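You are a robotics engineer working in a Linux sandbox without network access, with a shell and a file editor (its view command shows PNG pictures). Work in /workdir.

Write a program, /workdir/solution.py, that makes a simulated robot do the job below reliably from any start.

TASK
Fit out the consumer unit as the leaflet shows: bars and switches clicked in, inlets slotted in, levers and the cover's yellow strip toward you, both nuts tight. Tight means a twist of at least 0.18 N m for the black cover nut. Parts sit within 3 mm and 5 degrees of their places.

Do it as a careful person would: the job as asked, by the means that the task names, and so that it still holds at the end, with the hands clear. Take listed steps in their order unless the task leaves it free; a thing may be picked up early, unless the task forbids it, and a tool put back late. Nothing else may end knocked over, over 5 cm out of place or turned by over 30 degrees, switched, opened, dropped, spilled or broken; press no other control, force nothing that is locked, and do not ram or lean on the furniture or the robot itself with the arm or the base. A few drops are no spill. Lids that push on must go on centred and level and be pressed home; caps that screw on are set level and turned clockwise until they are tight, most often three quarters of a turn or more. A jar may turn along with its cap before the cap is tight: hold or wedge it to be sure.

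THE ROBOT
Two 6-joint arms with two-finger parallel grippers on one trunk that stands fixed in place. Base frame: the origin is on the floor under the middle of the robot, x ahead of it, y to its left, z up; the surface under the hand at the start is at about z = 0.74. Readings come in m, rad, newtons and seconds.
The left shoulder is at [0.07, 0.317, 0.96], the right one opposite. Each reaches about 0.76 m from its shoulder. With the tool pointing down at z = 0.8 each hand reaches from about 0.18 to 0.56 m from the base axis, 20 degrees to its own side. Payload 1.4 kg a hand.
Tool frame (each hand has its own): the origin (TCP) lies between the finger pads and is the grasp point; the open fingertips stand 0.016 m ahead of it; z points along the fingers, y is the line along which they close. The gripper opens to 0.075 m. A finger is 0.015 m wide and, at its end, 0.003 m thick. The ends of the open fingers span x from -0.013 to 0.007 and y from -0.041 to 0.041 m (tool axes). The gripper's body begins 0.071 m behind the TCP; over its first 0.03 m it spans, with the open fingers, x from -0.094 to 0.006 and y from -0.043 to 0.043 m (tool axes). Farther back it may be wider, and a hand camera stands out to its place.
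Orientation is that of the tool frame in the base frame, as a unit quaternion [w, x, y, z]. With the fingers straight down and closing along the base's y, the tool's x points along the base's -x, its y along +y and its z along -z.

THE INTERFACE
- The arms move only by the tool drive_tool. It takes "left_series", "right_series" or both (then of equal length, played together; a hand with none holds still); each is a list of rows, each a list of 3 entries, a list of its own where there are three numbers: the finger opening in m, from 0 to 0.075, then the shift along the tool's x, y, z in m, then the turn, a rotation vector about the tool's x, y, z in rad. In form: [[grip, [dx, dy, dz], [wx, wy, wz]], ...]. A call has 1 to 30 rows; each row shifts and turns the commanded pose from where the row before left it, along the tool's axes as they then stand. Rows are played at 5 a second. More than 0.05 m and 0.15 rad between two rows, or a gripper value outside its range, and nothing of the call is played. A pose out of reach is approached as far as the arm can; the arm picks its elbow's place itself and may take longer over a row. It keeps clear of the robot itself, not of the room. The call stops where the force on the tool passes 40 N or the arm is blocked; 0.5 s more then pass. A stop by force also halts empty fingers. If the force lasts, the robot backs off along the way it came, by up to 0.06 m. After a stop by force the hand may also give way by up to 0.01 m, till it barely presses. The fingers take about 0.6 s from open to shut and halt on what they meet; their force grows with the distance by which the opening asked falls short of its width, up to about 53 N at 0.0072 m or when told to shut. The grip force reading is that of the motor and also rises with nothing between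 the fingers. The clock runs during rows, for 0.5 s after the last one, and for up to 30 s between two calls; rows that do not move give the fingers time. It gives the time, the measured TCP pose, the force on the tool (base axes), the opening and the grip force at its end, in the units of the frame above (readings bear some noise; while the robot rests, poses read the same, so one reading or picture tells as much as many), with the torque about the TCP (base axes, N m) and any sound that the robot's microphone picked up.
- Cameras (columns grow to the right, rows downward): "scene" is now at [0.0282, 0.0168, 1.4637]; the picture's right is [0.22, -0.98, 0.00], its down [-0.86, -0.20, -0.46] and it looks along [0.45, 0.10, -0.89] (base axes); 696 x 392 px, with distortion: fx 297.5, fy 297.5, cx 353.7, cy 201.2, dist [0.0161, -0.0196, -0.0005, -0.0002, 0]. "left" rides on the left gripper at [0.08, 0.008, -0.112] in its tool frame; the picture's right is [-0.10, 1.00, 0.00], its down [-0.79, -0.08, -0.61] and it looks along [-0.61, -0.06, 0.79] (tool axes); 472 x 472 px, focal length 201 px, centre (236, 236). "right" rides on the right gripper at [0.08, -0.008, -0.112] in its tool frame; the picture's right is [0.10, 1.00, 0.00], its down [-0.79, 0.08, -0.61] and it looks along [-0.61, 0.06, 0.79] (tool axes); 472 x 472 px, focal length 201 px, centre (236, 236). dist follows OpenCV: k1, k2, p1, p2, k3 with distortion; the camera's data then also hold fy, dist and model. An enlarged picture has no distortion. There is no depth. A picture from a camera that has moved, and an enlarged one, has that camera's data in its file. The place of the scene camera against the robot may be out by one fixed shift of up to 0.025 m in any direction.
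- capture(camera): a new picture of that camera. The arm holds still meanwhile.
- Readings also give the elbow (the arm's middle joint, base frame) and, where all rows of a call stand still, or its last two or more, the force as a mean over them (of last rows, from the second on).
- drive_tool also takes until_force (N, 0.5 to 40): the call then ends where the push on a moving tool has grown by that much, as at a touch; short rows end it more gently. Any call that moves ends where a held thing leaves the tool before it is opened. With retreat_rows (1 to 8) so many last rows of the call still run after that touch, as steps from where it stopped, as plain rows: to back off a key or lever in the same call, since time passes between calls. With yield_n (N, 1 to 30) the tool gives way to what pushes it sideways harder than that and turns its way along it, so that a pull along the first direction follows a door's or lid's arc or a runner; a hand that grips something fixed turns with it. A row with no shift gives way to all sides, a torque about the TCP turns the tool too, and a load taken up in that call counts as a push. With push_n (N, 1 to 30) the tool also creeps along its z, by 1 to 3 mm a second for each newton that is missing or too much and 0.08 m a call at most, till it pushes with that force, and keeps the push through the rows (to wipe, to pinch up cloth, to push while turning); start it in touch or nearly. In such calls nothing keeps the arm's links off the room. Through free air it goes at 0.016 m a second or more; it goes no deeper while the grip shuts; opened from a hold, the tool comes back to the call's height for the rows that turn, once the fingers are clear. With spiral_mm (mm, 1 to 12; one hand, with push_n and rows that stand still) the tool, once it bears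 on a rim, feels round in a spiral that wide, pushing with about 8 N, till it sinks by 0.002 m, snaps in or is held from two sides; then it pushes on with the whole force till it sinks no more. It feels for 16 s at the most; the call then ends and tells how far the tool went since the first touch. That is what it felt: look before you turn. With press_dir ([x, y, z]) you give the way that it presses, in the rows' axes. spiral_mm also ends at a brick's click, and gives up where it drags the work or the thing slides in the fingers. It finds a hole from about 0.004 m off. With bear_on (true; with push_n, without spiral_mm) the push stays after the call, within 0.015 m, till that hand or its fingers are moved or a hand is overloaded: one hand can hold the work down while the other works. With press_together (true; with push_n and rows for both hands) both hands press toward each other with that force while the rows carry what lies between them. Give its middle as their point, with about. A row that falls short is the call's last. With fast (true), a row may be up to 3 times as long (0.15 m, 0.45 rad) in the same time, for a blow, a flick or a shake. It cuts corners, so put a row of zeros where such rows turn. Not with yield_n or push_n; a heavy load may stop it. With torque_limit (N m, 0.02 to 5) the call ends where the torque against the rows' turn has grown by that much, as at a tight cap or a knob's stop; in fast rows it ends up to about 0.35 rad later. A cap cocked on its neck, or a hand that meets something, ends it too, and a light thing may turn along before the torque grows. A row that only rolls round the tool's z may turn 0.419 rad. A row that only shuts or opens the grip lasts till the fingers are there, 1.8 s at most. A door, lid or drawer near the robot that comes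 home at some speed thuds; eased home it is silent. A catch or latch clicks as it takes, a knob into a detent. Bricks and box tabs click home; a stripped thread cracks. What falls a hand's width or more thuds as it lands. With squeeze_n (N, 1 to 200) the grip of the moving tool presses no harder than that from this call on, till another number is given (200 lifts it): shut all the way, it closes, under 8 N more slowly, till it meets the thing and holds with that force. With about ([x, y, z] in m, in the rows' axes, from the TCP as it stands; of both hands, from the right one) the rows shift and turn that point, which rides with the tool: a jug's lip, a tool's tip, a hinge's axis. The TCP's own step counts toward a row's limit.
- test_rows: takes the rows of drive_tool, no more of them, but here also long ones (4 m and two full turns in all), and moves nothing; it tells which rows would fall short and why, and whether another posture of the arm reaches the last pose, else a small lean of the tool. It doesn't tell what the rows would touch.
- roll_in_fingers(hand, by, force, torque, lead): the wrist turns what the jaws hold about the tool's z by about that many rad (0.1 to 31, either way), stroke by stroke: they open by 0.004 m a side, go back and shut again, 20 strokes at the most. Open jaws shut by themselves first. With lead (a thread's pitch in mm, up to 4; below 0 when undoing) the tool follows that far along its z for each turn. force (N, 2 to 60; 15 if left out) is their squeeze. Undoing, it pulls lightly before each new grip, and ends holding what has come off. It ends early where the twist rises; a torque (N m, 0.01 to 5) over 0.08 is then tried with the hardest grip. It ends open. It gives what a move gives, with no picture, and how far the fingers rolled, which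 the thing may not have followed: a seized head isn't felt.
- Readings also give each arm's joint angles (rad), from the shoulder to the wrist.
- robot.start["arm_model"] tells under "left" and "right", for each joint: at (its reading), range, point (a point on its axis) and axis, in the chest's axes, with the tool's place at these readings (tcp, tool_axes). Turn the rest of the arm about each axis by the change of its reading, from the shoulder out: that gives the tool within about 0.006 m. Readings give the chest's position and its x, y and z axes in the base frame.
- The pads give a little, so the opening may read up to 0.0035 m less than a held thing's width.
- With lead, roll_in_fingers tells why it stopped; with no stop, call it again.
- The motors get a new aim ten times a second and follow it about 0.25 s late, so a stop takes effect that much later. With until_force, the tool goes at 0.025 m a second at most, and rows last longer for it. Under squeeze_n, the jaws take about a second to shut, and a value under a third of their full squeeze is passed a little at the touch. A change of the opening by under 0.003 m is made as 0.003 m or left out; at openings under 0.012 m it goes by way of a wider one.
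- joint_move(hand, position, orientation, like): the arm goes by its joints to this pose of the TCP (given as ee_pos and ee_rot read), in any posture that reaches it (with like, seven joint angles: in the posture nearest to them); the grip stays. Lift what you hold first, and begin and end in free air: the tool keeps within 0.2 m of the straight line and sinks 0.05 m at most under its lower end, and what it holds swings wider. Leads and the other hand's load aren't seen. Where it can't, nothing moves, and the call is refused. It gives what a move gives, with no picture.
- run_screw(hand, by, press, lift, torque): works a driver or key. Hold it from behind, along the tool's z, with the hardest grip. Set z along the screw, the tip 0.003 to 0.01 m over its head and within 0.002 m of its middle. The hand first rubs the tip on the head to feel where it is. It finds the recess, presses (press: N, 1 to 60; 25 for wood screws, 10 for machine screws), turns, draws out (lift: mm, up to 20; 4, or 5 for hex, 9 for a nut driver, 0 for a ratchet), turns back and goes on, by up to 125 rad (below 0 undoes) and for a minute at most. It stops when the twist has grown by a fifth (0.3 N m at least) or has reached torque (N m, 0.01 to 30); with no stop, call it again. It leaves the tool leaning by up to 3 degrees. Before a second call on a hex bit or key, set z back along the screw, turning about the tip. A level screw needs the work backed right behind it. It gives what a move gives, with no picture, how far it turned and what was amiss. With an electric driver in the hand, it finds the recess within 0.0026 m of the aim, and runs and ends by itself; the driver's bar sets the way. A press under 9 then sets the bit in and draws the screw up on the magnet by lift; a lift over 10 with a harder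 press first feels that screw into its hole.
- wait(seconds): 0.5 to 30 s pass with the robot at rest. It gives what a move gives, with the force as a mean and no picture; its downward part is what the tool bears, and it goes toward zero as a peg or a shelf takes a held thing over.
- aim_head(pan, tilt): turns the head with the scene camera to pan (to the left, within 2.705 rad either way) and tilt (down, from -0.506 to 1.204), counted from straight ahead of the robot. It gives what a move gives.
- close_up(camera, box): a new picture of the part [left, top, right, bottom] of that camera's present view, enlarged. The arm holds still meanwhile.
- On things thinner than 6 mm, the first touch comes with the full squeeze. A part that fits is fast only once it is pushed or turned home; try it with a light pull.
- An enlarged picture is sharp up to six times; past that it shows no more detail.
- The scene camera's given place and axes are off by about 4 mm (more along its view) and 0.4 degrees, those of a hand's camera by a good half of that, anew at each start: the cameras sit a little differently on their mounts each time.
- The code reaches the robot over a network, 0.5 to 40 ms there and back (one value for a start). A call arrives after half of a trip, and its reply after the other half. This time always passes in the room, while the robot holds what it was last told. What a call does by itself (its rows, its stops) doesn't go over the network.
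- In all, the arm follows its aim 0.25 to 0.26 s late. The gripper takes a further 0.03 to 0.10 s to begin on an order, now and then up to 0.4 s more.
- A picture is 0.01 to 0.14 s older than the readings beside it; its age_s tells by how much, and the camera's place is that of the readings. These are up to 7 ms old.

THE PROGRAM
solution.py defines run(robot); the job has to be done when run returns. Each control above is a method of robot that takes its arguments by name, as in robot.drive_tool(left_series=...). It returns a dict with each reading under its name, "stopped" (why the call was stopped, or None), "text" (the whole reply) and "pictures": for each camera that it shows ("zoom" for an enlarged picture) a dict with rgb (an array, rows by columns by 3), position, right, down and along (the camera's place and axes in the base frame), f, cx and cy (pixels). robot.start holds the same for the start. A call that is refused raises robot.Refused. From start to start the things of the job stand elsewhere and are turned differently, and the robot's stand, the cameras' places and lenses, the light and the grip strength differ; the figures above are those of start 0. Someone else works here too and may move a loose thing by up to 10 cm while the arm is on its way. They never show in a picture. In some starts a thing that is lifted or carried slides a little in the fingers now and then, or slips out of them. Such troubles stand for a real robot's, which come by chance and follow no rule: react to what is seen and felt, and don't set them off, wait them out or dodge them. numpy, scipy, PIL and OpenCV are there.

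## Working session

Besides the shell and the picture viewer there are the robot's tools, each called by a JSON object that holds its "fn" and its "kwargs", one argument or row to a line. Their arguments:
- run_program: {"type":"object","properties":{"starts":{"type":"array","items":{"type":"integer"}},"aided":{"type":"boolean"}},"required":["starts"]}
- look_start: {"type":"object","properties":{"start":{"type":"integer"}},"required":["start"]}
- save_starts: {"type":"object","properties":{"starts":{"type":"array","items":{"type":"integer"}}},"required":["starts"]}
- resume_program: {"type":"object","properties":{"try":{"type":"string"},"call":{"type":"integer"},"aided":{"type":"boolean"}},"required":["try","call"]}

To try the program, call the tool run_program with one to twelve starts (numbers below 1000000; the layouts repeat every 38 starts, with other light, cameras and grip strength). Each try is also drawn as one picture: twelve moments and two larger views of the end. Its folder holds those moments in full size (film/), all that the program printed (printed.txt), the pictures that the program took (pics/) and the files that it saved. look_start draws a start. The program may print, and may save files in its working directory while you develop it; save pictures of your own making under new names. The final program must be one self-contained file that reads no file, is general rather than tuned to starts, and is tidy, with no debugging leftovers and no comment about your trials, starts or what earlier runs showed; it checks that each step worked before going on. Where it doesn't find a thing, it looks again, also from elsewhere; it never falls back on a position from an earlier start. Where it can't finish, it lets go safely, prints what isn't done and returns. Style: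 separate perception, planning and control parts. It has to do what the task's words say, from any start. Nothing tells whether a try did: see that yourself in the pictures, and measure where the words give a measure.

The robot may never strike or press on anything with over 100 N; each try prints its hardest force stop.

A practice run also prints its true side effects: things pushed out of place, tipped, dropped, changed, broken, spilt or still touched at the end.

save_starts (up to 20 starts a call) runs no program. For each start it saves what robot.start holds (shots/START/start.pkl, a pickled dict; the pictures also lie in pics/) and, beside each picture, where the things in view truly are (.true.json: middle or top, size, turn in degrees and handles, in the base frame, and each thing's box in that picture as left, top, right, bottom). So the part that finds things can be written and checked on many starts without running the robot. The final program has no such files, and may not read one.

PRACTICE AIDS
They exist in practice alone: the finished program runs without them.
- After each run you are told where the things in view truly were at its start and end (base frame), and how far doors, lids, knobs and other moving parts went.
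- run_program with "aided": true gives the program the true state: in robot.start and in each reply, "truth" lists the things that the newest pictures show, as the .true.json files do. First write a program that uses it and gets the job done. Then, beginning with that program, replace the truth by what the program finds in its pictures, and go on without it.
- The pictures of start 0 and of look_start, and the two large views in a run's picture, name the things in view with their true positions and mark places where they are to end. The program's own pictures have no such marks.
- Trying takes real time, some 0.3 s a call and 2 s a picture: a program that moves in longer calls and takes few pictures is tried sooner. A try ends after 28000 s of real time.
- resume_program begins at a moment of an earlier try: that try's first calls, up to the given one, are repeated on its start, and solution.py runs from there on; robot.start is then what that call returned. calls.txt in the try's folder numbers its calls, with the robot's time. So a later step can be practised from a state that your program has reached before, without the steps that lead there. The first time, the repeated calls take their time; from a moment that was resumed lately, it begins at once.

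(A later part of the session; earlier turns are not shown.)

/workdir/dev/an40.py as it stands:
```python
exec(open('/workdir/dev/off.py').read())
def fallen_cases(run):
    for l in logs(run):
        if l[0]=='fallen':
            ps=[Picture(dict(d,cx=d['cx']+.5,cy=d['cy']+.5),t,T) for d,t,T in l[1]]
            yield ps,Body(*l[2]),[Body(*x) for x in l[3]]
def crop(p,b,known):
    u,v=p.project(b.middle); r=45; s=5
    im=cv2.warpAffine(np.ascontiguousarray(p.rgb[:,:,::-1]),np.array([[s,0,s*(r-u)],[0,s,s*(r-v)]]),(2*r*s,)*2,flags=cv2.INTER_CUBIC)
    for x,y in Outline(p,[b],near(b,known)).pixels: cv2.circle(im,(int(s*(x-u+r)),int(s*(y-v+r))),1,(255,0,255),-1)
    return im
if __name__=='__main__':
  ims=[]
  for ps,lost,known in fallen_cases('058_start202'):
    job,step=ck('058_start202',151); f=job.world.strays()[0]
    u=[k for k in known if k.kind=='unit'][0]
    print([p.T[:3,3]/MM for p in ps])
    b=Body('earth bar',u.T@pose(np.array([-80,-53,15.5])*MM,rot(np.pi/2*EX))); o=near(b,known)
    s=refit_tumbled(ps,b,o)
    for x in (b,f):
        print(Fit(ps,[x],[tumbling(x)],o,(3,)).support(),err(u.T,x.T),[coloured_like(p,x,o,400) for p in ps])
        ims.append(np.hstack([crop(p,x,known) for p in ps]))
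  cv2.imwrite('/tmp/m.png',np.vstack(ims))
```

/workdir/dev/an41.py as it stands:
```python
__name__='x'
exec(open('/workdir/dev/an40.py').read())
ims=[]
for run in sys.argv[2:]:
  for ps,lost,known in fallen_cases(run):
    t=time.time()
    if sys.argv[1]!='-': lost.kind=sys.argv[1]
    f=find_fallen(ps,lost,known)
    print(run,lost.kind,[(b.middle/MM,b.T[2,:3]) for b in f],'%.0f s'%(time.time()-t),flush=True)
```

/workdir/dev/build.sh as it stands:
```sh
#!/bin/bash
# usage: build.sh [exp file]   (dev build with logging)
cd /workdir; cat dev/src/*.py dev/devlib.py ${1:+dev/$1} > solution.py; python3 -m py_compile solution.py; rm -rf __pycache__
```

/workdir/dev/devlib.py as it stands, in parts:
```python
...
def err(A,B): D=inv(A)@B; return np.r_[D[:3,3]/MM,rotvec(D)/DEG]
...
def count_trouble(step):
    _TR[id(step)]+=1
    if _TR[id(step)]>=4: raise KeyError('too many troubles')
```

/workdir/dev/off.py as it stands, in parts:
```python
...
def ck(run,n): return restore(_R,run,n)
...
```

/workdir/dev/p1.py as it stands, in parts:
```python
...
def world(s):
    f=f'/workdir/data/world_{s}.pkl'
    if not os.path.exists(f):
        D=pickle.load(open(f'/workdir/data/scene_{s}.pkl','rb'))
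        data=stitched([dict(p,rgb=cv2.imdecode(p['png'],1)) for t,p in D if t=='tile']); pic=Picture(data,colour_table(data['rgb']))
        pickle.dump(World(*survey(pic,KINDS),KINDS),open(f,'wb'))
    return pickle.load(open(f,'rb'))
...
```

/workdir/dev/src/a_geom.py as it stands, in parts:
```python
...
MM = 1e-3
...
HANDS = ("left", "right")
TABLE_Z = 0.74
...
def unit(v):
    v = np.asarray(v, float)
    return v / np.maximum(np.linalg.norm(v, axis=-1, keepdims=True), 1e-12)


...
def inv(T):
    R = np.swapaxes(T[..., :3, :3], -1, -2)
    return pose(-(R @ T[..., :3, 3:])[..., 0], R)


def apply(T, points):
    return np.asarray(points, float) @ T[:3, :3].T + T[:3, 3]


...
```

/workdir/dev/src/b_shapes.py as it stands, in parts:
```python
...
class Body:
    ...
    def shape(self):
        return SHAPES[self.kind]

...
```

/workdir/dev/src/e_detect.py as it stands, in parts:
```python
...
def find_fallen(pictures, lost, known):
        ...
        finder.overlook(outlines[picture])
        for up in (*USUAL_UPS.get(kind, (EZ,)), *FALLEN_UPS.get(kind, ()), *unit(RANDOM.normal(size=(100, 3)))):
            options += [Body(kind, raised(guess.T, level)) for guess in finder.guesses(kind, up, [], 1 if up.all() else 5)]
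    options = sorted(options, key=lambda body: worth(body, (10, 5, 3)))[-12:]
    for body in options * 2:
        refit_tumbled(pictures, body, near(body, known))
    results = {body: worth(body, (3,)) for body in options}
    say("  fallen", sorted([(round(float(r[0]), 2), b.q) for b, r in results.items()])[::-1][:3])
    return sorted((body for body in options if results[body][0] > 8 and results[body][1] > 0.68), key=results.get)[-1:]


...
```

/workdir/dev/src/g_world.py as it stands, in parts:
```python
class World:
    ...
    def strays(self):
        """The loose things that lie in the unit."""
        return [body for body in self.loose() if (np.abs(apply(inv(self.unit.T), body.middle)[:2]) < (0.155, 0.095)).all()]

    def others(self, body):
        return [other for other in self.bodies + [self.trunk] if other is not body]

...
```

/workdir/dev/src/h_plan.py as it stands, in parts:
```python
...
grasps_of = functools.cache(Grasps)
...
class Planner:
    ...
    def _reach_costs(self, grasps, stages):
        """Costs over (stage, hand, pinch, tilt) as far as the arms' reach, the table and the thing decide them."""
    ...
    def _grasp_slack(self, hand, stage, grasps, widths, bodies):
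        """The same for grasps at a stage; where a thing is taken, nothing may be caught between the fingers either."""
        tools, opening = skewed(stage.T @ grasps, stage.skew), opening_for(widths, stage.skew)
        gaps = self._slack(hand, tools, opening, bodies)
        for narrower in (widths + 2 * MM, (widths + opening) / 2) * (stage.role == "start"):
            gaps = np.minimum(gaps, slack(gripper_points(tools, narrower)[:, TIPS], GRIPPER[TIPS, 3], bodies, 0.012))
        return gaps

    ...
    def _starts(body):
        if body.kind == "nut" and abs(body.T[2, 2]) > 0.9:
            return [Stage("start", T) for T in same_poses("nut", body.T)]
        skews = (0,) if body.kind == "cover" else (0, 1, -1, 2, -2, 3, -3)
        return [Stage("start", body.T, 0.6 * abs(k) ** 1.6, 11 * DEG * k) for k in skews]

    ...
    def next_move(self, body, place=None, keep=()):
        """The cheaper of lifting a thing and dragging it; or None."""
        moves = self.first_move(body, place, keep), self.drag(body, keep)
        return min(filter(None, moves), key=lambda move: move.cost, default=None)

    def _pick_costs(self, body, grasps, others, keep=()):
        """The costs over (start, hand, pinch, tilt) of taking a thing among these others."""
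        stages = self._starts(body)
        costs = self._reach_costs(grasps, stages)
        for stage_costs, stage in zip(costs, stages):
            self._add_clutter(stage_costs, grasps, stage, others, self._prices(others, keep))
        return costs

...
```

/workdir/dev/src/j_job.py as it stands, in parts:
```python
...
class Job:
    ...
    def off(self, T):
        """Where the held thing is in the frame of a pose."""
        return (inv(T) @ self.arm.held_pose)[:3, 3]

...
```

```bash
cd /workdir/dev; cat /tmp/o1.txt | tail -6; (python3 an41.py nut 058_start201 058_start202 058_start204 > /tmp/o2.txt 2>&1 &) ; python3 an41.py breaker 058_start201 058_start202 058_start204; sleep 15; cat /tmp/o2.txt; sed -i 's/if _TR\[id(step)\]>=4/if _TR[id(step)]>=6/' devlib.py; ./build.sh exp24.py
```

```text
  85   fallen [(74.31, (0.88, 0.97, 153, 172)), (74.26, (0.88, 0.97, 153, 172)), (69.12, (0.87, 0.97, 151, 171))]
058_start200 inlet [(array([ 508.9, -130.8,  761.3]), array([0.0, 0.0, 1.0]))] 62 s
 125   fallen [(33.01, (0.87, 0.96, 70, 92)), (33.0, (0.87, 0.96, 70, 92)), (33.0, (0.87, 0.96, 70, 92))]
058_start200 main switch [(array([463.0,   3.2, 784.9]), array([-0.0,  0.1,  1.0]))] 40 s
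 176   fallen [(39.1, (0.9, 0.83, 78, 103)), (39.1, (0.9, 0.83, 78, 103)), (1.4, (0.61, 0.89, 32, 56))]
058_start200 breaker [(array([488.8, -99.4, 784.2]), array([-0.0, -0.1,  1.0]))] 51 s
  72   fallen [(1.63, (0.58, 0.92, 45, 94)), (1.45, (0.61, 0.92, 33, 72)), (0.84, (0.55, 0.94, 33, 103))]
058_start201 breaker [] 72 s
 135   fallen [(5.3, (0.79, 0.78, 25, 30)), (4.21, (0.73, 0.73, 40, 53)), (2.41, (0.7, 0.81, 23, 30))]
058_start201 breaker [] 62 s
 205   fallen [(0.74, (0.62, 0.65, 21, 91)), (0.54, (0.55, 0.89, 22, 101)), (0.53, (0.55, 0.56, 39, 104))]
058_start202 breaker [] 70 s
 294   fallen [(0.77, (0.53, 0.61, 50, 136)), (0.71, (0.53, 0.75, 45, 85)), (0.69, (0.54, 0.8, 37, 69))]
058_start204 breaker [] 90 s
 371   fallen [(2.85, (0.67, 0.92, 38, 59)), (1.76, (0.69, 0.87, 21, 79)), (1.63, (0.66, 0.86, 25, 80))]
058_start204 breaker [] 77 s
 421   fallen [(2.1, (0.63, 0.82, 41, 70)), (1.73, (0.6, 0.85, 43, 78)), (0.93, (0.52, 0.84, 54, 115))]
058_start204 breaker [] 49 s
 460   fallen [(1.04, (0.53, 0.91, 52, 107)), (0.71, (0.58, 0.81, 22, 75)), (0.67, (0.58, 0.92, 21, 40))]
058_start204 breaker [] 40 s
  70   fallen [(5.16, (0.8, 1.0, 19, 78)), (4.06, (0.78, 1.0, 17, 76)), (3.14, (0.77, 1.0, 14, 69))]
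058_start201 nut [] 70 s
 138   fallen [(10.51, (0.82, 1.0, 35, 41)), (2.12, (0.58, 0.98, 55, 104)), (1.2, (0.55, 0.99, 43, 75))]
058_start201 nut [(array([ 453.6, -216.6,  760.3]), array([ 1.0,  0.2, -0.2]))] 68 s
 230   fallen [(3.0, (0.79, 1.0, 13, 31)), (2.75, (0.8, 1.0, 11, 29)), (1.29, (0.6, 1.0, 26, 77))]
058_start202 nut [] 92 s
 298   fallen [(1.57, (0.62, 1.0, 27, 42)), (1.27, (0.6, 1.0, 28, 45)), (0.42, (0.46, 1.0, 41, 89))]
058_start204 nut [] 69 s
 375   fallen [(2.09, (0.56, 0.75, 94, 186)), (0.81, (0.48, 0.84, 81, 176)), (0.55, (0.47, 0.67, 79, 189))]
058_start204 nut [] 76 s
 424   fallen [(4.68, (0.66, 1.0, 56, 83)), (2.78, (0.58, 0.85, 85, 170)), (2.34, (0.57, 0.84, 79, 167))]
058_start204 nut [] 50 s
 467   fallen [(0.39, (0.46, 0.97, 39, 109)), (0.21, (0.41, 1.0, 43, 141)), (0.2, (0.42, 0.9, 40, 163))]
058_start204 nut [] 43 s
```

```bash
cd /workdir/dev; tail -8 /tmp/o1.txt; sed -i 's/results\[body\]\[0\] > 8 and/results[body][0] > 14 and/' src/e_detect.py; ./build.sh exp24.py
```

```text
 358   fallen [(25.29, (0.82, 0.97, 75, 111)), (5.94, (0.68, 0.93, 58, 102)), (4.58, (0.66, 0.91, 56, 97))]
058_start200 breaker [(array([ 490.6, -148.2,  785.1]), array([-0.0, -0.1,  1.0]))] 93 s
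 437   fallen [(35.71, (0.79, 0.98, 132, 194)), (34.82, (0.79, 0.98, 132, 194)), (33.26, (0.79, 0.98, 126, 185))]
058_start200 nut [(array([445.1,  61.2, 809.2]), array([ 0.0, -0.0,  1.0]))] 79 s
 509   fallen [(38.28, (0.79, 0.9, 169, 226)), (34.36, (0.79, 0.9, 155, 207)), (33.96, (0.79, 0.9, 155, 207))]
058_start201 earth bar [(array([452.4,   8.5, 756.0]), array([ 0.1, -1.0,  0.1]))] 72 s
 577   fallen [(39.78, (0.81, 0.99, 140, 176)), (33.63, (0.8, 0.99, 130, 166)), (33.6, (0.8, 0.99, 130, 166))]
058_start201 inlet [(array([ 507.2, -265.5,  750.8]), array([0.0, 1.0, 0.1]))] 68 s
```

{"fn": "run_program", "kwargs": {
  "starts": [202,204,205,206,207,208]
}}

```text
start 202: the program ran to its end; ended at 3535 s after 1840 calls; force stops 0; side effects: none; picture: runs/059_start202/film.png
truly, at the start (base frame, m): cable inlet middle [0.299, 0.185, 0.758], turned 86.0 degrees; cable inlet middle [0.316, 0.105, 0.758], turned 123.0 degrees; cable inlet middle [0.347, 0.046, 0.758], turned 173.0 degrees; cable inlet middle [0.316, 0.004, 0.758], turned 126.0 degrees; white front cover middle [0.383, -0.412, 0.763], turned 147.0 degrees; red main switch middle [0.696, 0.432, 0.758], turned 106.0 degrees; blue earth leakage switch middle [0.709, 0.135, 0.758], turned 6.0 degrees; narrow circuit breaker middle [0.6, 0.146, 0.776], turned -117.0 degrees; narrow circuit breaker middle [0.571, 0.349, 0.776], turned -98.0 degrees; narrow circuit breaker middle [0.541, 0.309, 0.776], turned -96.0 degrees; blue earth leakage switch middle [0.668, 0.268, 0.758], turned 147.0 degrees; narrow circuit breaker middle [0.49, 0.276, 0.776], turned -98.0 degrees; narrow circuit breaker middle [0.364, 0.18, 0.776], turned -67.0 degrees; narrow circuit breaker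 middle [0.489, 0.179, 0.776], turned -108.0 degrees; green earth bar middle [0.362, 0.375, 0.746], turned 116.0 degrees; blue neutral bar middle [0.471, 0.371, 0.746], turned -116.0 degrees
truly, at the end (base frame, m): cable inlet middle [0.555, -0.15, 0.762], turned 80.0 degrees; cable inlet middle [0.564, -0.094, 0.762], turned 80.0 degrees; cable inlet middle [0.584, 0.016, 0.762], turned -100.0 degrees; cable inlet middle [0.574, -0.04, 0.762], turned -100.0 degrees; white front cover middle [0.49, -0.052, 0.785], turned -100.0 degrees; red main switch middle [0.506, 0.037, 0.783], turned -100.0 degrees; blue earth leakage switch middle [0.484, -0.089, 0.782], turned -100.0 degrees; narrow circuit breaker middle [0.479, -0.116, 0.783], turned -100.0 degrees; narrow circuit breaker middle [0.476, -0.134, 0.783], turned -100.0 degrees; narrow circuit breaker middle [0.473, -0.152, 0.783], turned -100.0 degrees; blue earth leakage switch middle [0.5, 0.001, 0.783], turned -100.0 degrees; narrow circuit breaker middle [0.492, -0.044, 0.783], turned -100.0 degrees; narrow circuit breaker middle [0.495, -0.026, 0.783], turned -100.0 degrees; narrow circuit breaker middle [0.489, -0.062, 0.783], turned -100.0 degrees; black cover nut middle [0.515, 0.083, 0.809], turned -164.0 degrees; black cover nut middle [0.466, -0.189, 0.809], turned -34.0 degrees
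Setback at the earth bar (part 1): released for practice.
Setback at the neutral bar (part 3): the left arm fell short: stopped in row 5 (left hand): the held thing left the tool; the commanded pose is now the measured one.
Setback at the inlet (part 5): released for practice.
Setback at the main switch (part 8): released for practice.
Setback at the breaker (part 11): released for practice.
Setback at the leakage switch (part 13): the left arm fell short: stopped in row 8 (left hand): the held thing left the tool; the commanded pose is now the measured one.
Setback at the leakage switch (part 13): the right arm fell short: stopped in row 9 (right hand): the held thing left the tool; the commanded pose is now the measured one.
Setback at the breaker (part 14): the right arm fell short: stopped in row 8 (right hand): the held thing left the tool; the commanded pose is now the measured one.
Setback at the breaker (part 14): released for practice.
Setback at the breaker (part 14): the right arm fell short: out of reach.
Setback at the breaker (part 14): something holds the right arm back.
Setback at the breaker (part 14): something holds the right arm back.
Setback at the nut (part 18): released for practice.
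The consumer unit is fitted out.

start 204: the program ran to its end; ended at 1999 s after 1200 calls; force stops 0; side effects: none; picture: runs/059_start204/film.png
truly, at the start (base frame, m): cable inlet middle [0.269, 0.278, 0.758], turned 143.0 degrees; cable inlet middle [0.353, 0.297, 0.758], turned 104.0 degrees; cable inlet middle [0.283, -0.11, 0.758], turned -97.0 degrees; cable inlet middle [0.254, -0.058, 0.758], turned -98.0 degrees; white front cover middle [0.322, -0.421, 0.763], turned 55.0 degrees; red main switch middle [0.474, 0.47, 0.758], turned -78.0 degrees; blue earth leakage switch middle [0.627, 0.446, 0.758], turned -48.0 degrees; narrow circuit breaker middle [0.6, 0.124, 0.776], turned -109.0 degrees; narrow circuit breaker middle [0.578, 0.344, 0.776], turned -83.0 degrees; narrow circuit breaker middle [0.475, 0.331, 0.776], turned -125.0 degrees; blue earth leakage switch middle [0.553, 0.246, 0.776], turned -82.0 degrees; narrow circuit breaker middle [0.435, 0.269, 0.776], turned -80.0 degrees; narrow circuit breaker middle [0.432, 0.209, 0.776], turned -106.0 degrees; narrow circuit breaker middle [0.424, 0.168, 0.776], turned -99.0 degrees; green earth bar middle [0.269, 0.073, 0.746], turned -175.0 degrees; blue neutral bar middle [0.36, 0.376, 0.746], turned -89.0 degrees
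truly, at the end (base frame, m): 
Setback at the neutral bar (part 3): released for practice.
Setback at the inlet (part 6): released for practice.
Setback at the leakage switch (part 9): released for practice.
Setback at the breaker (part 12): released for practice.
Setback at the leakage switch (part 13): released for practice.
Setback at the breaker (part 16): the fingers did not get round the breaker.
Setback at the nut (part 18): released for practice.
Setback at the nut (part 18): no nut is within reach.
Setback at the nut (part 18): no nut is within reach.
Setback at the nut (part 18): no nut is within reach.
Setback at the nut (part 18): no nut is within reach.
Not done: nut (part 18), nut (part 19).

start 205: the program ran to its end; ended at 1523 s after 855 calls; force stops 0; side effects: none; picture: runs/059_start205/film.png
truly, at the start (base frame, m): cable inlet middle [0.389, -0.179, 0.758], turned -171.0 degrees; cable inlet middle [0.359, -0.003, 0.758], turned -116.0 degrees; cable inlet middle [0.309, -0.057, 0.758], turned -110.0 degrees; cable inlet middle [0.393, -0.072, 0.758], turned 171.0 degrees; white front cover middle [0.521, -0.362, 0.763], turned 170.0 degrees; red main switch middle [0.747, 0.353, 0.758], turned 3.0 degrees; blue earth leakage switch middle [0.494, 0.462, 0.758], turned -127.0 degrees; narrow circuit breaker middle [0.713, 0.135, 0.776], turned -82.0 degrees; narrow circuit breaker middle [0.498, 0.378, 0.776], turned -90.0 degrees; narrow circuit breaker middle [0.485, 0.333, 0.776], turned -78.0 degrees; blue earth leakage switch middle [0.382, 0.325, 0.758], turned 174.0 degrees; narrow circuit breaker middle [0.499, 0.277, 0.776], turned -78.0 degrees; narrow circuit breaker middle [0.624, 0.204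, 0.776], turned -103.0 degrees; narrow circuit breaker middle [0.407, 0.153, 0.776], turned -92.0 degrees; green earth bar middle [0.388, 0.073, 0.746], turned -101.0 degrees; blue neutral bar middle [0.605, 0.304, 0.746], turned 131.0 degrees
truly, at the end (base frame, m): 
Setback at the neutral bar (part 2): released for practice.
Setback at the inlet (part 7): released for practice.
Setback at the leakage switch (part 9): released for practice.
Setback at the breaker (part 10): released for practice.
Setback at the breaker (part 10): no breaker is within reach.
Setback at the breaker (part 10): no breaker is within reach.
Setback at the breaker (part 10): no breaker is within reach.
Setback at the breaker (part 10): no breaker is within reach.
Not done: breaker (part 10), breaker (part 11), breaker (part 12), leakage switch (part 13), breaker (part 14), breaker (part 15), breaker (part 16), cover (part 17), nut (part 18), nut (part 19).

start 206: the program ran to its end; ended at 2841 s after 1506 calls; force stops 0; side effects: none; picture: runs/059_start206/film.png
truly, at the start (base frame, m): cable inlet middle [0.347, 0.245, 0.758], turned 84.0 degrees; cable inlet middle [0.283, -0.022, 0.758], turned 58.0 degrees; cable inlet middle [0.263, 0.118, 0.758], turned 156.0 degrees; cable inlet middle [0.346, 0.015, 0.758], turned -35.0 degrees; white front cover middle [0.445, -0.288, 0.763], turned -165.0 degrees; red main switch middle [0.675, 0.502, 0.758], turned -85.0 degrees; blue earth leakage switch middle [0.378, 0.617, 0.758], turned 74.0 degrees; narrow circuit breaker middle [0.535, 0.287, 0.776], turned -84.0 degrees; narrow circuit breaker middle [0.531, 0.385, 0.776], turned -70.0 degrees; narrow circuit breaker middle [0.402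, 0.451, 0.776], turned -83.0 degrees; blue earth leakage switch middle [0.649, 0.275, 0.758], turned -9.0 degrees; narrow circuit breaker middle [0.384, 0.4, 0.776], turned -100.0 degrees; narrow circuit breaker middle [0.42, 0.336, 0.776], turned -89.0 degrees; narrow circuit breaker middle [0.434, 0.268, 0.776], turned -68.0 degrees; green earth bar middle [0.413, 0.533, 0.746], turned -162.0 degrees; blue neutral bar middle [0.276, 0.416, 0.746], turned 15.0 degrees
truly, at the end (base frame, m): cable inlet middle [0.555, 0.096, 0.762], turned -88.0 degrees; white front cover middle [0.477, 0.064, 0.785], turned -88.0 degrees; red main switch middle [0.473, 0.156, 0.783], turned -88.0 degrees; blue earth leakage switch middle [0.474, 0.119, 0.783], turned -88.0 degrees; narrow circuit breaker middle [0.48, -0.017, 0.783], turned -88.0 degrees; narrow circuit breaker middle [0.479, 0.001, 0.782], turned -88.0 degrees; narrow circuit breaker middle [0.477, 0.055, 0.783], turned -88.0 degrees; blue earth leakage switch middle [0.478, 0.028, 0.783], turned -88.0 degrees; narrow circuit breaker middle [0.481, -0.035, 0.783], turned -88.0 degrees; narrow circuit breaker middle [0.475, 0.092, 0.783], turned -88.0 degrees; narrow circuit breaker middle [0.476, 0.074, 0.783], turned -88.0 degrees; green earth bar middle [0.407, 0.142, 0.756], turned -87.0 degrees; blue neutral bar middle [0.41, 0.062, 0.756], turned 93.0 degrees; blue neutral bar middle [0.414, -0.018, 0.756], turned -87.0 degrees; black cover nut middle [0.471, 0.202, 0.809], turned 114.0 degrees; black cover nut middle [0.482, -0.073, 0.809], turned -129.0 degrees
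Setback at the neutral bar (part 2): released for practice.
Setback at the inlet (part 7): released for practice.
Setback at the leakage switch (part 9): the right arm fell short: stopped in row 18 (right hand): the held thing left the tool; the commanded pose is now the measured one.
Setback at the leakage switch (part 9): released for practice.
Setback at the breaker (part 11): released for practice.
Setback at the leakage switch (part 13): released for practice.
Setback at the nut (part 18): released for practice.
Setback at the nut (part 18): the nut is not where it should be.
Setback at the nut (part 19): the nut is not where it should be.
Setback at the nut (part 19): the nut has not stayed in its place.
Setback at the nut (part 19): the nut is not where it should be.
The consumer unit is fitted out.

start 207: the program ran to its end; ended at 2682 s after 1377 calls; force stops 0; side effects: none; picture: runs/059_start207/film.png
truly, at the start (base frame, m): cable inlet middle [0.204, 0.008, 0.758], turned -57.0 degrees; cable inlet middle [0.271, -0.018, 0.758], turned -160.0 degrees; cable inlet middle [0.215, -0.076, 0.758], turned -39.0 degrees; cable inlet middle [0.487, -0.195, 0.758], turned -127.0 degrees; white front cover middle [0.323, -0.447, 0.763], turned -97.0 degrees; red main switch middle [0.588, 0.3, 0.758], turned 120.0 degrees; blue earth leakage switch middle [0.694, 0.214, 0.758], turned -112.0 degrees; narrow circuit breaker middle [0.511, 0.132, 0.776], turned -137.0 degrees; narrow circuit breaker middle [0.443, 0.38, 0.776], turned -119.0 degrees; narrow circuit breaker middle [0.458, 0.308, 0.776], turned -101.0 degrees; blue earth leakage switch middle [0.579, 0.207, 0.776], turned -99.0 degrees; narrow circuit breaker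 middle [0.45, 0.251, 0.776], turned -86.0 degrees; narrow circuit breaker middle [0.429, 0.204, 0.776], turned -98.0 degrees; narrow circuit breaker middle [0.377, 0.174, 0.776], turned -103.0 degrees; green earth bar middle [0.318, 0.277, 0.746], turned 26.0 degrees; blue neutral bar middle [0.254, 0.139, 0.746], turned 151.0 degrees
truly, at the end (base frame, m): cable inlet middle [0.489, -0.061, 0.762], turned 77.0 degrees; cable inlet middle [0.502, -0.007, 0.762], turned -103.0 degrees; cable inlet middle [0.476, -0.115, 0.762], turned 77.0 degrees; cable inlet middle [0.463, -0.17, 0.762], turned 76.0 degrees; white front cover middle [0.405, -0.07, 0.785], turned -103.0 degrees; red main switch middle [0.426, 0.019, 0.783], turned -103.0 degrees; blue earth leakage switch middle [0.397, -0.105, 0.783], turned -104.0 degrees; narrow circuit breaker middle [0.39, -0.132, 0.783], turned -103.0 degrees; narrow circuit breaker middle [0.386, -0.149, 0.783], turned -103.0 degrees; narrow circuit breaker middle [0.403, -0.078, 0.783], turned -103.0 degrees; blue earth leakage switch middle [0.418, -0.016, 0.783], turned -103.0 degrees; narrow circuit breaker middle [0.407, -0.061, 0.783], turned -104.0 degrees; narrow circuit breaker middle [0.382, -0.167, 0.783], turned -104.0 degrees; narrow circuit breaker middle [0.411, -0.043, 0.783], turned -104.0 degrees; blue neutral bar middle [0.341, -0.054, 0.756], turned -104.0 degrees; black cover nut middle [0.437, 0.065, 0.809], turned 98.0 degrees
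Setback at the earth bar (part 1): released for practice.
Setback at the inlet (part 5): released for practice.
Setback at the main switch (part 8): released for practice.
Setback at the breaker (part 11): released for practice.
Setback at the breaker (part 11): the fingers did not close on the breaker.
Setback at the breaker (part 16): released for practice.
Setback at the nut (part 18): released for practice.
The consumer unit is fitted out.

start 208: the program ran to its end; ended at 498 s after 323 calls; force stops 0; side effects: none; picture: runs/059_start208/film.png
truly, at the start (base frame, m): cable inlet middle [0.422, -0.098, 0.758], turned -75.0 degrees; cable inlet middle [0.494, -0.19, 0.758], turned -118.0 degrees; cable inlet middle [0.386, -0.041, 0.758], turned 137.0 degrees; white front cover middle [0.618, -0.418, 0.763], turned 29.0 degrees; red main switch middle [0.48, 0.425, 0.758], turned 102.0 degrees; blue earth leakage switch middle [0.635, 0.4, 0.758], turned 84.0 degrees; narrow circuit breaker middle [0.695, 0.145, 0.776], turned -92.0 degrees; narrow circuit breaker middle [0.52, 0.352, 0.776], turned -93.0 degrees; narrow circuit breaker middle [0.546, 0.309, 0.776], turned -75.0 degrees; blue earth leakage switch middle [0.706, 0.251, 0.758], turned -158.0 degrees; narrow circuit breaker middle [0.489, 0.245, 0.776], turned -103.0 degrees; narrow circuit breaker middle [0.386, 0.132, 0.776], turned -73.0 degrees; narrow circuit breaker middle [0.545, 0.167, 0.776], turned -72.0 degrees; green earth bar middle [0.413, 0.044, 0.746], turned 159.0 degrees; blue neutral bar middle [0.404, 0.27, 0.746], turned 96.0 degrees; blue neutral bar middle [0.329, 0.244, 0.746], turned -114.0 degrees
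truly, at the end (base frame, m): cable inlet middle [0.422, -0.098, 0.758], turned -75.0 degrees; cable inlet middle [0.513, -0.247, 0.758], turned -18.0 degrees; cable inlet middle [0.494, -0.19, 0.758], turned -118.0 degrees; cable inlet middle [0.386, -0.041, 0.758], turned 137.0 degrees; white front cover middle [0.618, -0.418, 0.763], turned 29.0 degrees; red main switch middle [0.48, 0.425, 0.758], turned 102.0 degrees; blue earth leakage switch middle [0.635, 0.4, 0.758], turned 84.0 degrees; narrow circuit breaker middle [0.695, 0.145, 0.776], turned -92.0 degrees; narrow circuit breaker middle [0.52, 0.352, 0.776], turned -93.0 degrees; narrow circuit breaker middle [0.546, 0.309, 0.776], turned -75.0 degrees; blue earth leakage switch middle [0.706, 0.251, 0.758], turned -158.0 degrees; narrow circuit breaker middle [0.489, 0.245, 0.776], turned -103.0 degrees; narrow circuit breaker middle [0.386, 0.132, 0.776], turned -73.0 degrees; narrow circuit breaker middle [0.545, 0.167, 0.776], turned -72.0 degrees; green earth bar middle [0.517, 0.005, 0.756], turned 99.0 degrees; blue neutral bar middle [0.572, -0.178, 0.75], turned 100.0 degrees
Setback at the neutral bar (part 3): released for practice.
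Setback at the neutral bar (part 3): no neutral bar is within reach.
Setback at the neutral bar (part 3): no neutral bar is within reach.
Setback at the neutral bar (part 3): no neutral bar is within reach.
Setback at the neutral bar (part 3): no neutral bar is within reach.
Not done: neutral bar (part 3), inlet (part 4), inlet (part 5), inlet (part 6), inlet (part 7), main switch (part 8), leakage switch (part 9), breaker (part 10), breaker (part 11), breaker (part 12), leakage switch (part 13), breaker (part 14), breaker (part 15), breaker (part 16), cover (part 17), nut (part 18), nut (part 19).
```

```bash
cd /workdir/runs; for s in 204 205 208; do echo == $s; tac 059_start$s/log.txt | sed '/ DROP /q' | tac | grep "DROP\|fallen\|found \[(\|TROUBLE\| call \|review" | sed 's/array//g' | cut -c1-170 | head -7; done; echo; grep -B5 "TROUBLE the right arm fell short: out\|TROUBLE something holds" 059_start202/log.txt | sed 's/array//g' | cut -c1-260; echo; sed -n '/DROP nut/,$p' 059_start206/log.txt | grep "fallen\|found \[(\|TROUBLE\| call \|review\|sits\|tumbled" | sed 's/array//g' | cut -c1-170
```

```text
== 204
1933 DROP nut (part 18) [7.0 2.7 0.0]
1935 TROUBLE released for practice
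2040   fallen [(20.58, (0.71, 0.99, 161, 224)), (17.98, (0.7, 0.99, 158, 224)), (14.29, (0.67, 0.99, 152, 223))]
2041   found fallen [('nut', ([517.9, -21.1, 807.4]), ([ 1.0, -0.3,  0.0]), (0.71, 0.99, 161, 224))] ['#348', '#349']
2041 TROUBLE no nut is within reach
2068 TROUBLE no nut is within reach
2075 TROUBLE no nut is within reach
== 205
1328 DROP breaker (part 10) [7.0 0.0 0.0]
1329 TROUBLE released for practice
1459   fallen [(33.29, (0.86, 0.97, 84, 111)), (33.28, (0.86, 0.97, 84, 111)), (33.26, (0.86, 0.97, 84, 111))]
1459   found fallen [('breaker', ([586.9, -59.4, 758.9]), ([-1.0, -0.1, -0.1]), (0.86, 0.97, 84, 111))] ['#249', '#250']
1460 TROUBLE no breaker is within reach
1485 TROUBLE no breaker is within reach
1492 TROUBLE no breaker is within reach
== 208
 359 DROP neutral bar (part 3) [37.6 17.4  0.0]
 361 TROUBLE released for practice
 466   fallen [(44.97, (0.81, 0.89, 179, 219)), (44.68, (0.81, 0.89, 180, 220)), (44.35, (0.81, 0.89, 178, 218))]
 466   found fallen [('neutral bar', ([ 557.8, -168.5,  749.3]), ([-0.0,  1.0,  0.0]), (0.81, 0.89, 179, 219))] ['#82', '#83']
 467 TROUBLE no neutral bar is within reach
 494 TROUBLE no neutral bar is within reach
 503 TROUBLE no neutral bar is within reach

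1910 TROUBLE released for practice
1921   found [] #318
1927   look #319 r (0.77,1054)  corr [ 0.6  0.1 -0.1] 0.0
1928   found [] #320
1930    !! 1132 drive_tool right hand out of reach, approached as far as the arm can: row 14 (row 14: the arm would meet the robot's body; short by 0.003 m and 0.0 rad) ['right hand out of reach, approached as far as the arm can']
1930 TROUBLE the right arm fell short: out of reach
--
2218   look #352 r (0.86,1024)  corr [-0.2  0.3 -0.0] 0.1
2218   at [ 0.1  0.9 -3.1 -0.0  0.2  0.3]
2224   look #353 r (0.85,1308)  corr [ 0.4 -0.1  0.5] 0.1 held (0.80,126)
2224   hold [ 0.4  0.1 -0.7 -0.0 -0.5 -0.1] 43.70 w 0.96
2232   look #354 r (0.73,1028)  corr [-0.5  0.2  1.1] 0.1 held (0.67,108)
2236 TROUBLE something holds the right arm back
--
2586   look #383 r (0.80,381)  corr [-0.0 -0.2  0.4] 0.0
2586   at [-0.0  0.1 -1.5  0.1  0.2  0.2]
2592   look #384 r (0.83,412)  corr [-0.1  0.1 -0.1] 0.0 held (0.79,129)
2592   hold [ 0.9  0.1  0.9  0.1 -0.1  0.2] 43.70 w 1.17
2599   look #385 r (0.73,1040)  corr [-0.9  0.5  0.4] 0.1 held (0.65,97)
2603 TROUBLE something holds the right arm back

2081 TROUBLE released for practice
2207   fallen [(45.31, (0.82, 0.98, 151, 200)), (40.01, (0.8, 0.98, 150, 198)), (39.24, (0.8, 0.99, 148, 205))]
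2207   found fallen [('nut', ([549.5, 133.0, 805.8]), ([0.0, 1.0, 0.0]), (0.82, 0.98, 151, 200))] ['#352', '#353']
2207 nut (part 18) call 1090 nut [549.5 133.0 805.8] left 3.40 set down tilt 20 24.00 skew 0 lean 0
2257 nut (part 18) call 1107 nut [487.9 363.4 752.4] left 1.26 final tilt 48 24.00 skew 0 lean 0
2268 TROUBLE the nut is not where it should be
2282   found [('nut', ([487.0, 365.2, 752.4]), ([0.0, 1.0, 0.3]), (0.64, 92, 0.74))] #361
2284 nut (part 18) call 1127 nut [356.2 171.9 753.2] left 1.28 final tilt 15 24.00 skew 0 lean 0
2329   sits 0.67 0.57
2626 nut (part 19) call 1256 nut [487.0 365.2 752.4] left 2.25 set down tilt 38 24.00 skew 0 lean 0
2631 TROUBLE the nut is not where it should be
2642   found [('nut', ([487.1, 365.3, 752.4]), ([0.0, 1.0, 0.3]), (0.64, 92, 0.75))] #389
2642 nut (part 19) call 1275 nut [487.1 365.3 752.4] left 2.30 final tilt 48 24.00 skew 11 lean 0
2710   sits 0.09 0.09
2711   tumbled 0.85 [134.5 -14.7  61.6  -4.3   0.7   1.4] #404
2711 TROUBLE the nut has not stayed in its place
2724 nut (part 19) call 1329 nut [467.9 -65.4 814.8] right 1.18 final tilt 17 24.00 skew 0 lean 0
2732 TROUBLE the nut is not where it should be
2851   fallen [(25.38, (0.76, 0.99, 123, 160)), (22.59, (0.74, 0.99, 122, 162)), (18.85, (0.72, 0.99, 119, 162))]
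2851   found fallen [('nut', ([468.8, -64.3, 809.6]), ([-0.1, -0.1,  1.0]), (0.76, 0.99, 123, 160))] ['#427', '#428']
2853 nut (part 19) call 1378 nut [468.8 -64.3 809.6] right 1.19 final tilt 10 24.00 skew 0 lean 0
2915   sits 0.70 0.35
```

```bash
cd /workdir/runs; python3 ../dev/mont.py /tmp/m.png 4 0.45 059_start204/v/348.jpg 059_start205/v/249.jpg 059_start208/v/082.jpg 059_start202/v/354.jpg 059_start202/v/385.jpg 059_start206/v/359.jpg 059_start206/v/402.jpg 059_start206/v/404.jpg; sed -n '/call 1275/,/has not stayed/p' 059_start206/log.txt | cut -c1-130; sed -n 126,160p ../dev/src/i_arm.py
```

```text
2642 nut (part 19) call 1275 nut [487.1 365.3 752.4] left 2.30 final tilt 48 24.00 skew 11 lean 0
2648   look #390 l (0.74,632)  corr [ 0.2  0.8 -0.2] 0.0
2653   look #391 l (0.54,230) R corr [ 0.4 -0.0  2.3] 0.8
2653   at [-2.2 -0.7  0.1  0.6  0.6  1.0]
2659   look #392 l (0.79,612)  corr [-0.2  0.3 -0.3] 0.1 held (0.63,118)
2659   hold [-0.3  1.1 -0.5  3.6 -0.5  3.5] 27.10 w 0.10
2667   refit 0.59 0.63 False [-0.3  0.0  1.3  1.4  0.2 -0.1]
2667   look #393 l (0.82,539)  corr [-0.5 -0.6 -0.0] 0.2 held (0.59,128)
2671   refit 0.57 0.57 False [-0.6  0.2  0.8  1.1  0.1 -0.1]
2671   look #394 l (0.77,522)  corr [ 0.6  0.9 -0.1] 0.1 held (0.57,127)
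2671   CK 1291 hover
2674   hover [-0.3 -0.0  2.4 -0.1  0.3  0.2]
2677   look #395 l (0.78,508)  corr [ 0.2 -0.5  0.0] 0.1 held (0.61,128)
2677   seen [-5.7 -2.9 13.0 -0.9  1.3 -0.2] bend 0.80
2680   refit 0.59 0.65 False [-0.4 -0.1  1.7  1.2  0.2 -0.0]
2680   look #396 l (0.78,512)  corr [-0.6  0.5 -0.4] 0.1 held (0.59,128)
2682   hover [-1.3 -0.2  1.4 -0.1  0.3  0.0]
2683   hover [-0.6 -0.3  0.9 -0.1  0.1  0.0]
2686   refit 0.59 0.57 False [-0.6 -0.1  0.8  0.8  0.2 -0.1]
2686   look #397 l (0.76,521)  corr [ 0.8 -0.0  1.2] 0.0 held (0.59,128)
2686   seen [ 0.1 -0.2 14.4 -0.5  0.2 -0.1] bend 0.80
2690   refit 0.60 0.65 False [-0.5 -0.1  1.5  1.2  0.2 -0.0]
2690   look #398 l (0.79,517)  corr [-0.5 -0.9 -0.2] 0.2 held (0.60,128)
2692   hover [ 0.5 -0.7  0.7 -0.1  0.2  0.0]
2695   look #399 l (0.79,505)  corr [1.1 0.8 0.3] 0.1 held (0.61,128)
2695   seen [-3.1 -4.3 13.5 -1.1  1.3 -0.1] bend 0.79
2698   look #400 l (0.79,517)  corr [-0.5  0.6 -0.7] 0.1 held (0.60,128)
2701   hover [ 0.1  0.5 -0.2  0.1 -0.1  0.1]
2703   look #401 l (0.80,544)  corr [-0.0 -0.7 -0.2] 0.2 held (0.61,127)
2703   seen [ 2.0  3.0  3.3  0.0  0.0 -0.3] bend 0.79
2706   seat [ 3.3  1.3  2.3  0.1 -0.6  0.1]
2710   look #402 l (0.72,555)  corr [ 0.5  0.5 -0.1] 0.2
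2710   sits 0.09 0.09
2711   look #403 l (0.72,547)  corr [ 0.2 -0.0 -0.0] 0.1
2711   tumbled 0.85 [134.5 -14.7  61.6  -4.3   0.7   1.4] #404
2711 TROUBLE the nut has not stayed in its place
    def follow(self, way, speed=1.0, touching=False, **options):
        """Brings the joints' readings along a way, easing in and out and leading them by their friction."""
        way = np.vstack([self.q, way])
        poses = self.kinematics.forward(way)
        lengths = [max(np.divide(gap(a, b), (self.ROW_SHIFT, self.ROW_TURN))) for a, b in zip(poses, poses[1:])]
        along = np.cumsum([0] + lengths)
        count = int(along[-1] / speed + min(4, along[-1])) + 3
        pace = np.minimum(np.minimum((np.arange(count) + 0.5) / 3, ((count - np.arange(count)) / 6) ** 2), 1)
        stops = along[-1] * np.cumsum(np.r_[0, pace]) / pace.sum()
        rows = np.column_stack([np.interp(stops, along, joint) for joint in way.T])
        if not touching and self.kinematics.bend(rows[-1]) < 0.8:
            rows = self._with_run_up(rows)
        centre = apply(self.hold, self.held.shape.middle) if self.held else PAD
        middle, full = (self.lag.predict(self.q, np.full(6, lead), centre) for lead in (0, 1))
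        lead, commands = np.clip((self.command - self.q - middle) / (full - middle), -0.5, 0.5), []
        for before, after in zip(rows, rows[1:]):
            lead = np.clip(lead + (after - before) / 0.0015, -1, 1)
            self.play = np.clip(self.play + (after - before) / ArmModel.HALF_PLAY, -1, 1)
            commands.append(after + self.lag.predict(after, lead, centre))
        self.send(commands, **options)
        moved = ((self.q - rows[[0, -4]]) * lead).max(0) > 0.006
        self.play = np.clip(self.play - (rows[-1] - self.q) / ArmModel.HALF_PLAY * ~moved, -1, 1)
        log("follow", self.hand, rows[0], rows[-1], self.q, self.command, lead, len(commands), touching, self.held and self.held.kind, self.lag.values.copy())
        if not touching:
            if gap(self.kinematics.forward(self.q), poses[-1])[0] > 0.03:
                raise Trouble("something holds the %s arm back" % self.hand)
            self.lag.learn(self.q, lead, centre, self.command - self.q, moved & (np.abs(lead) == 1))

    def _with_run_up(self, rows):
        """Lets a nearly straight arm end by stretching; else its friction would take a side by chance."""
        bend = self.kinematics.bend(rows[-1])
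        fold = (np.sqrt(bend ** 2 + 0.035) - bend) * Kinematics.FOLD
        rows = np.vstack([rows, rows[-1], rows[-1]])
        rows[-5:] += np.outer((0.6, 1, 0.5, 0.15, 0), fold)
        return rows
```

View /tmp/m.png

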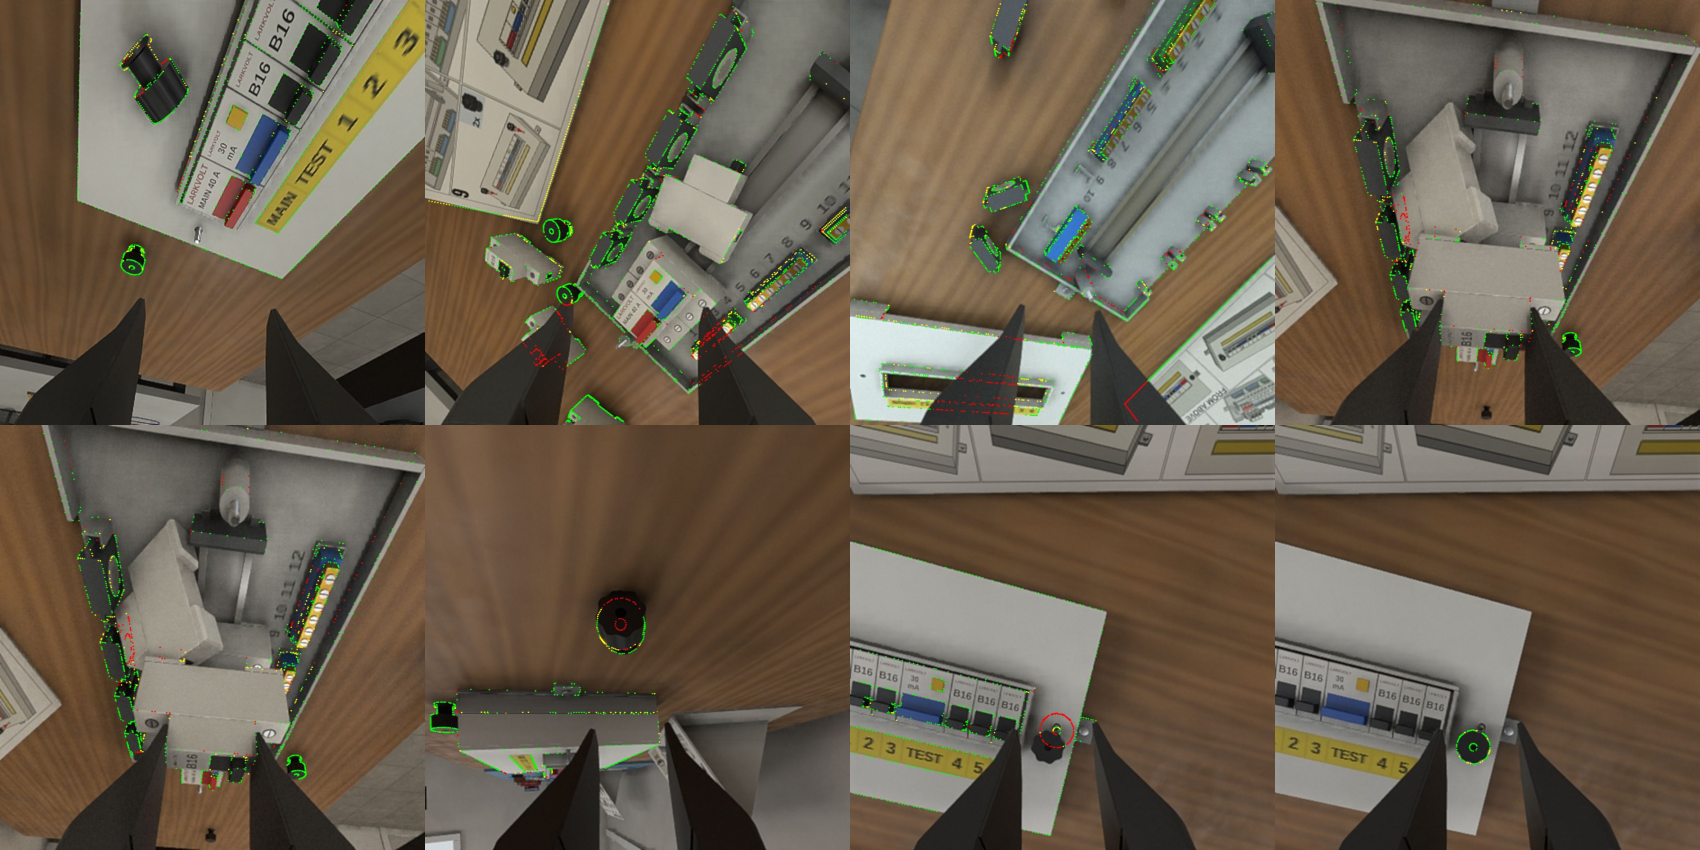

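```bash
cd /workdir/dev; sed -n 78,141p src/h_plan.py; sed -n 1,10p src/h_plan.py; cat > an42.py <<'EOF'
exec(open('/workdir/dev/off.py').read())
for run in sys.argv[1:]:
    n=max(int(os.path.basename(f)[:-4]) for f in glob.glob('/workdir/runs/%s/ck/*'%run))
    job,step=ck(run,n)
    b=job.world.strays()[0]; W=job.world; pl=job.planner
    print(run,err(W.unit.T,b.T), apply(inv(W.unit.T),b.middle)/MM, b.T[2,:3].round(2).tolist(), (apply(b.T,b.shape.corners)[...,2].min()-TABLE_Z)/MM)
    g=grasps_of(b.kind); st=pl._starts(b); o=W.others(b)
    c0=pl._reach_costs(g,st); c=pl._pick_costs(b,g,o)
    print(c0.min((0,1,3))); print(c.min((0,1,3)))
    R=[]
    for k,s in enumerate(st):
        for h in (0,1):
            m=np.isfinite(c0[k,h])
            if m.any():
                gaps=pl._grasp_slack(HANDS[h],s,g.T[m],g.width[m],o)
                R+=[(round(gp.min()/MM,1),o[gp.argmin()].kind,k,h,int(p),int(t),round(float(c0[k,h,p,t]),1)) for gp,(p,t) in zip(gaps,np.argwhere(m))]
    print(*sorted(R)[::-1][:6],sep='\n')
    m=pl.next_move(b,W.unit.T@step.place); print(m and (m.cost,m.aim))
EOF
python3 an42.py 059_start205 059_start208
```

```text
def gripper_spheres():
    """Spheres that fill the shut gripper: centre, radius, and the side to which each opens."""
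    rows = [(88, 0, -123, 17, 0)] + [(x, 0, -122, 9, 0) for x in (0, 20, 40, 60)]
    rows += [(-44, 0, z, 30, 0) for z in (-100, -130, -160)] + [(-83, 0, -98, 15, 0)]
    rows += [(x, y, -76, 12, 0) for x in (-82, -57, -31, -6) for y in (-33, -11, 11, 33)]
    for side in SIDES:
        rows += [(x, side * y, z, 2, side) for x, z in ((-92, -54), (4, -54), (-44, -65)) for y in (6, 18, 30)]
        for z in (14.6, 10, 5, -1, -8, -16, -25, -35, -48):
            back = np.interp(-z, (-16, 34, 48), (-5, -54, -78))
            radius = np.interp(-z, (-16, 10, 52), (1.3, 4, 13))
            count = int(np.ceil((6.5 - back) / (radius + 6))) + 1
            rows += [(x, side * radius, z, radius, side) for x in np.linspace(back + 1.4 * radius, 6.5 - radius, count)]
    return np.array(rows) * (MM, MM, MM, MM, 1)


GRIPPER = gripper_spheres()
TIPS = GRIPPER[:, 2] > -0.02


def gripper_points(T, opening):
    local = GRIPPER[:, :3] + (np.asarray(opening)[..., None] / 2 * GRIPPER[:, 4])[..., None] * EY
    return apply_each(T, local)


def hand_points(kinematics, T, opening):
    centres = gripper_points(T, opening)
    centres[:, :5] += kinematics.camera_skew * GRIPPER[:5, :1] * T[:, None, :3, 1]
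    return centres


def arm_spheres(model, q, opening):
    """Centres and radii, margins included, of spheres round gripper, wrist and forearm."""
    joints, axes, T = model.rough_chain(q)
    wrist = [joints[:, 4] + s * axes[:, 4] for s in (0, 0.035, 0.07)]
    forearm = [joints[:, 3] + s * (joints[:, 2] - joints[:, 3]) for s in (0, 0.2, 0.4)]
    centres = np.concatenate([hand_points(model.kinematics, T, opening), np.stack(wrist + forearm, 1)], 1)
    return centres, np.r_[GRIPPER[:, 3] + 0.03 * np.linalg.norm(GRIPPER[:, :3] - 2 * PAD, axis=1), [0.048] * 6]


def room_to_itself(kinematics, q, opening, load=np.zeros((0, 3))):
    """How far hand and load keep from the upper arm, and the hand from the trunk as the robot reckons it, less a margin."""
    joints, _, T = kinematics.chain(q)
    centres = hand_points(kinematics, T, opening)
    upper, offsets = joints[:, 2:3] - joints[:, 1:2], np.concatenate([centres, apply_each(T, load)], 1) - joints[:, 1:2]
    along = np.clip((offsets * upper).sum(2, keepdims=True) / kinematics.UPPER ** 2, -0.3, 1)
    to_arm = (np.linalg.norm(offsets - along * upper, axis=2) - np.r_[GRIPPER[:, 3], [0.01] * len(load)]).min(1) - 0.05
    radii = GRIPPER[:, 3] + 0.026 * (np.arange(len(GRIPPER)) == 0)
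    return np.minimum(to_arm, slack(centres, radii, [Body("trunk", np.eye(4))], 0.04)[:, 0]) - 7 * MM


def slack(centres, radii, bodies, far=0.03):
    """For each set of spheres, its distance from each body, up to `far`."""
    result = np.full((len(centres), len(bodies)), far)
    points, radii = centres.reshape(-1, 3), np.broadcast_to(radii, centres.shape[:2]).ravel()
    (x, y, z), reach = np.ascontiguousarray(points.T), radii + far
    for k, body in enumerate(bodies):
        middle, half = body.middle, np.abs(body.T[:3, :3]) @ (body.shape.high - body.shape.middle)
        close = np.flatnonzero(np.abs(y - middle[1]) < half[1] + reach)
        close = close[(np.abs(x[close] - middle[0]) < half[0] + reach[close]) & (z[close] < middle[2] + half[2] + reach[close])]
        if len(close):
            distance = body.shape.distance(apply(inv(body.T), points[close]), reach[close]) - radii[close]
            np.minimum.at(result[:, k], close // centres.shape[1], distance)
    return result



# ======================================================================================
# Planning: grasps, set-downs and ways
# ======================================================================================

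PAD = np.array([-1, 0, 8]) * MM  # the point of the tool that is put on a pinch
OPEN, FINGER_GAP = 0.075, 6 * MM
FINGER_OUTLINE = np.vstack([np.linspace((tip, 0, 16), (root, 0, -34), 51) for tip, root in ((6.5, 6.5), (-5, -54))]) * MM

059_start205 [-25.2  18.3  20.8 -18.5  91.1   4.8] [10.1 27.5 18.9] [-0.99, -0.15, -0.05] 3.8628081122169533
[inf inf inf inf inf inf inf inf inf inf inf inf inf inf inf inf inf inf inf inf inf inf 0.3 inf inf inf 0.3 inf inf inf]
[inf inf inf inf inf inf inf inf inf inf inf inf inf inf inf inf inf inf inf inf inf inf 0.5 inf inf inf inf inf inf inf]
(np.float64(5.0), 'unit', 0, 1, 22, 13, 0.4)
(np.float64(5.0), 'unit', 0, 0, 22, 13, 0.4)
(np.float64(3.8), 'leakage switch', 0, 1, 22, 12, 0.4)
(np.float64(3.8), 'leakage switch', 0, 0, 22, 12, 0.5)
(np.float64(2.9), 'leakage switch', 0, 1, 22, 11, 0.3)
(np.float64(2.9), 'leakage switch', 0, 0, 22, 11, 0.5)
None
059_start208 [109.5 -54.0   9.2  -1.0 126.7 127.5] [109.4 -41.0   9.3] [-0.01, 1.0, 0.01] 2.379118152772808
[inf inf inf inf inf inf inf 0.1 inf inf inf 0.1 inf inf inf 0.2 inf inf inf inf 0.9 0.9 inf inf 1.0 1.0 inf inf 1.0 0.9]
[inf inf inf inf inf inf inf inf inf inf inf inf inf inf inf inf inf inf inf inf inf inf inf inf inf inf inf inf inf inf]
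(np.float64(0.9), 'unit', 4, 1, 15, 30, 2.0)
(np.float64(0.8), 'unit', 4, 1, 15, 26, 2.1)
(np.float64(0.7), 'unit', 4, 1, 15, 29, 2.0)
(np.float64(0.7), 'unit', 4, 1, 15, 28, 2.0)
(np.float64(0.7), 'unit', 4, 1, 15, 27, 2.1)
(np.float64(0.7), 'unit', 2, 1, 15, 26, 0.9)
None
```

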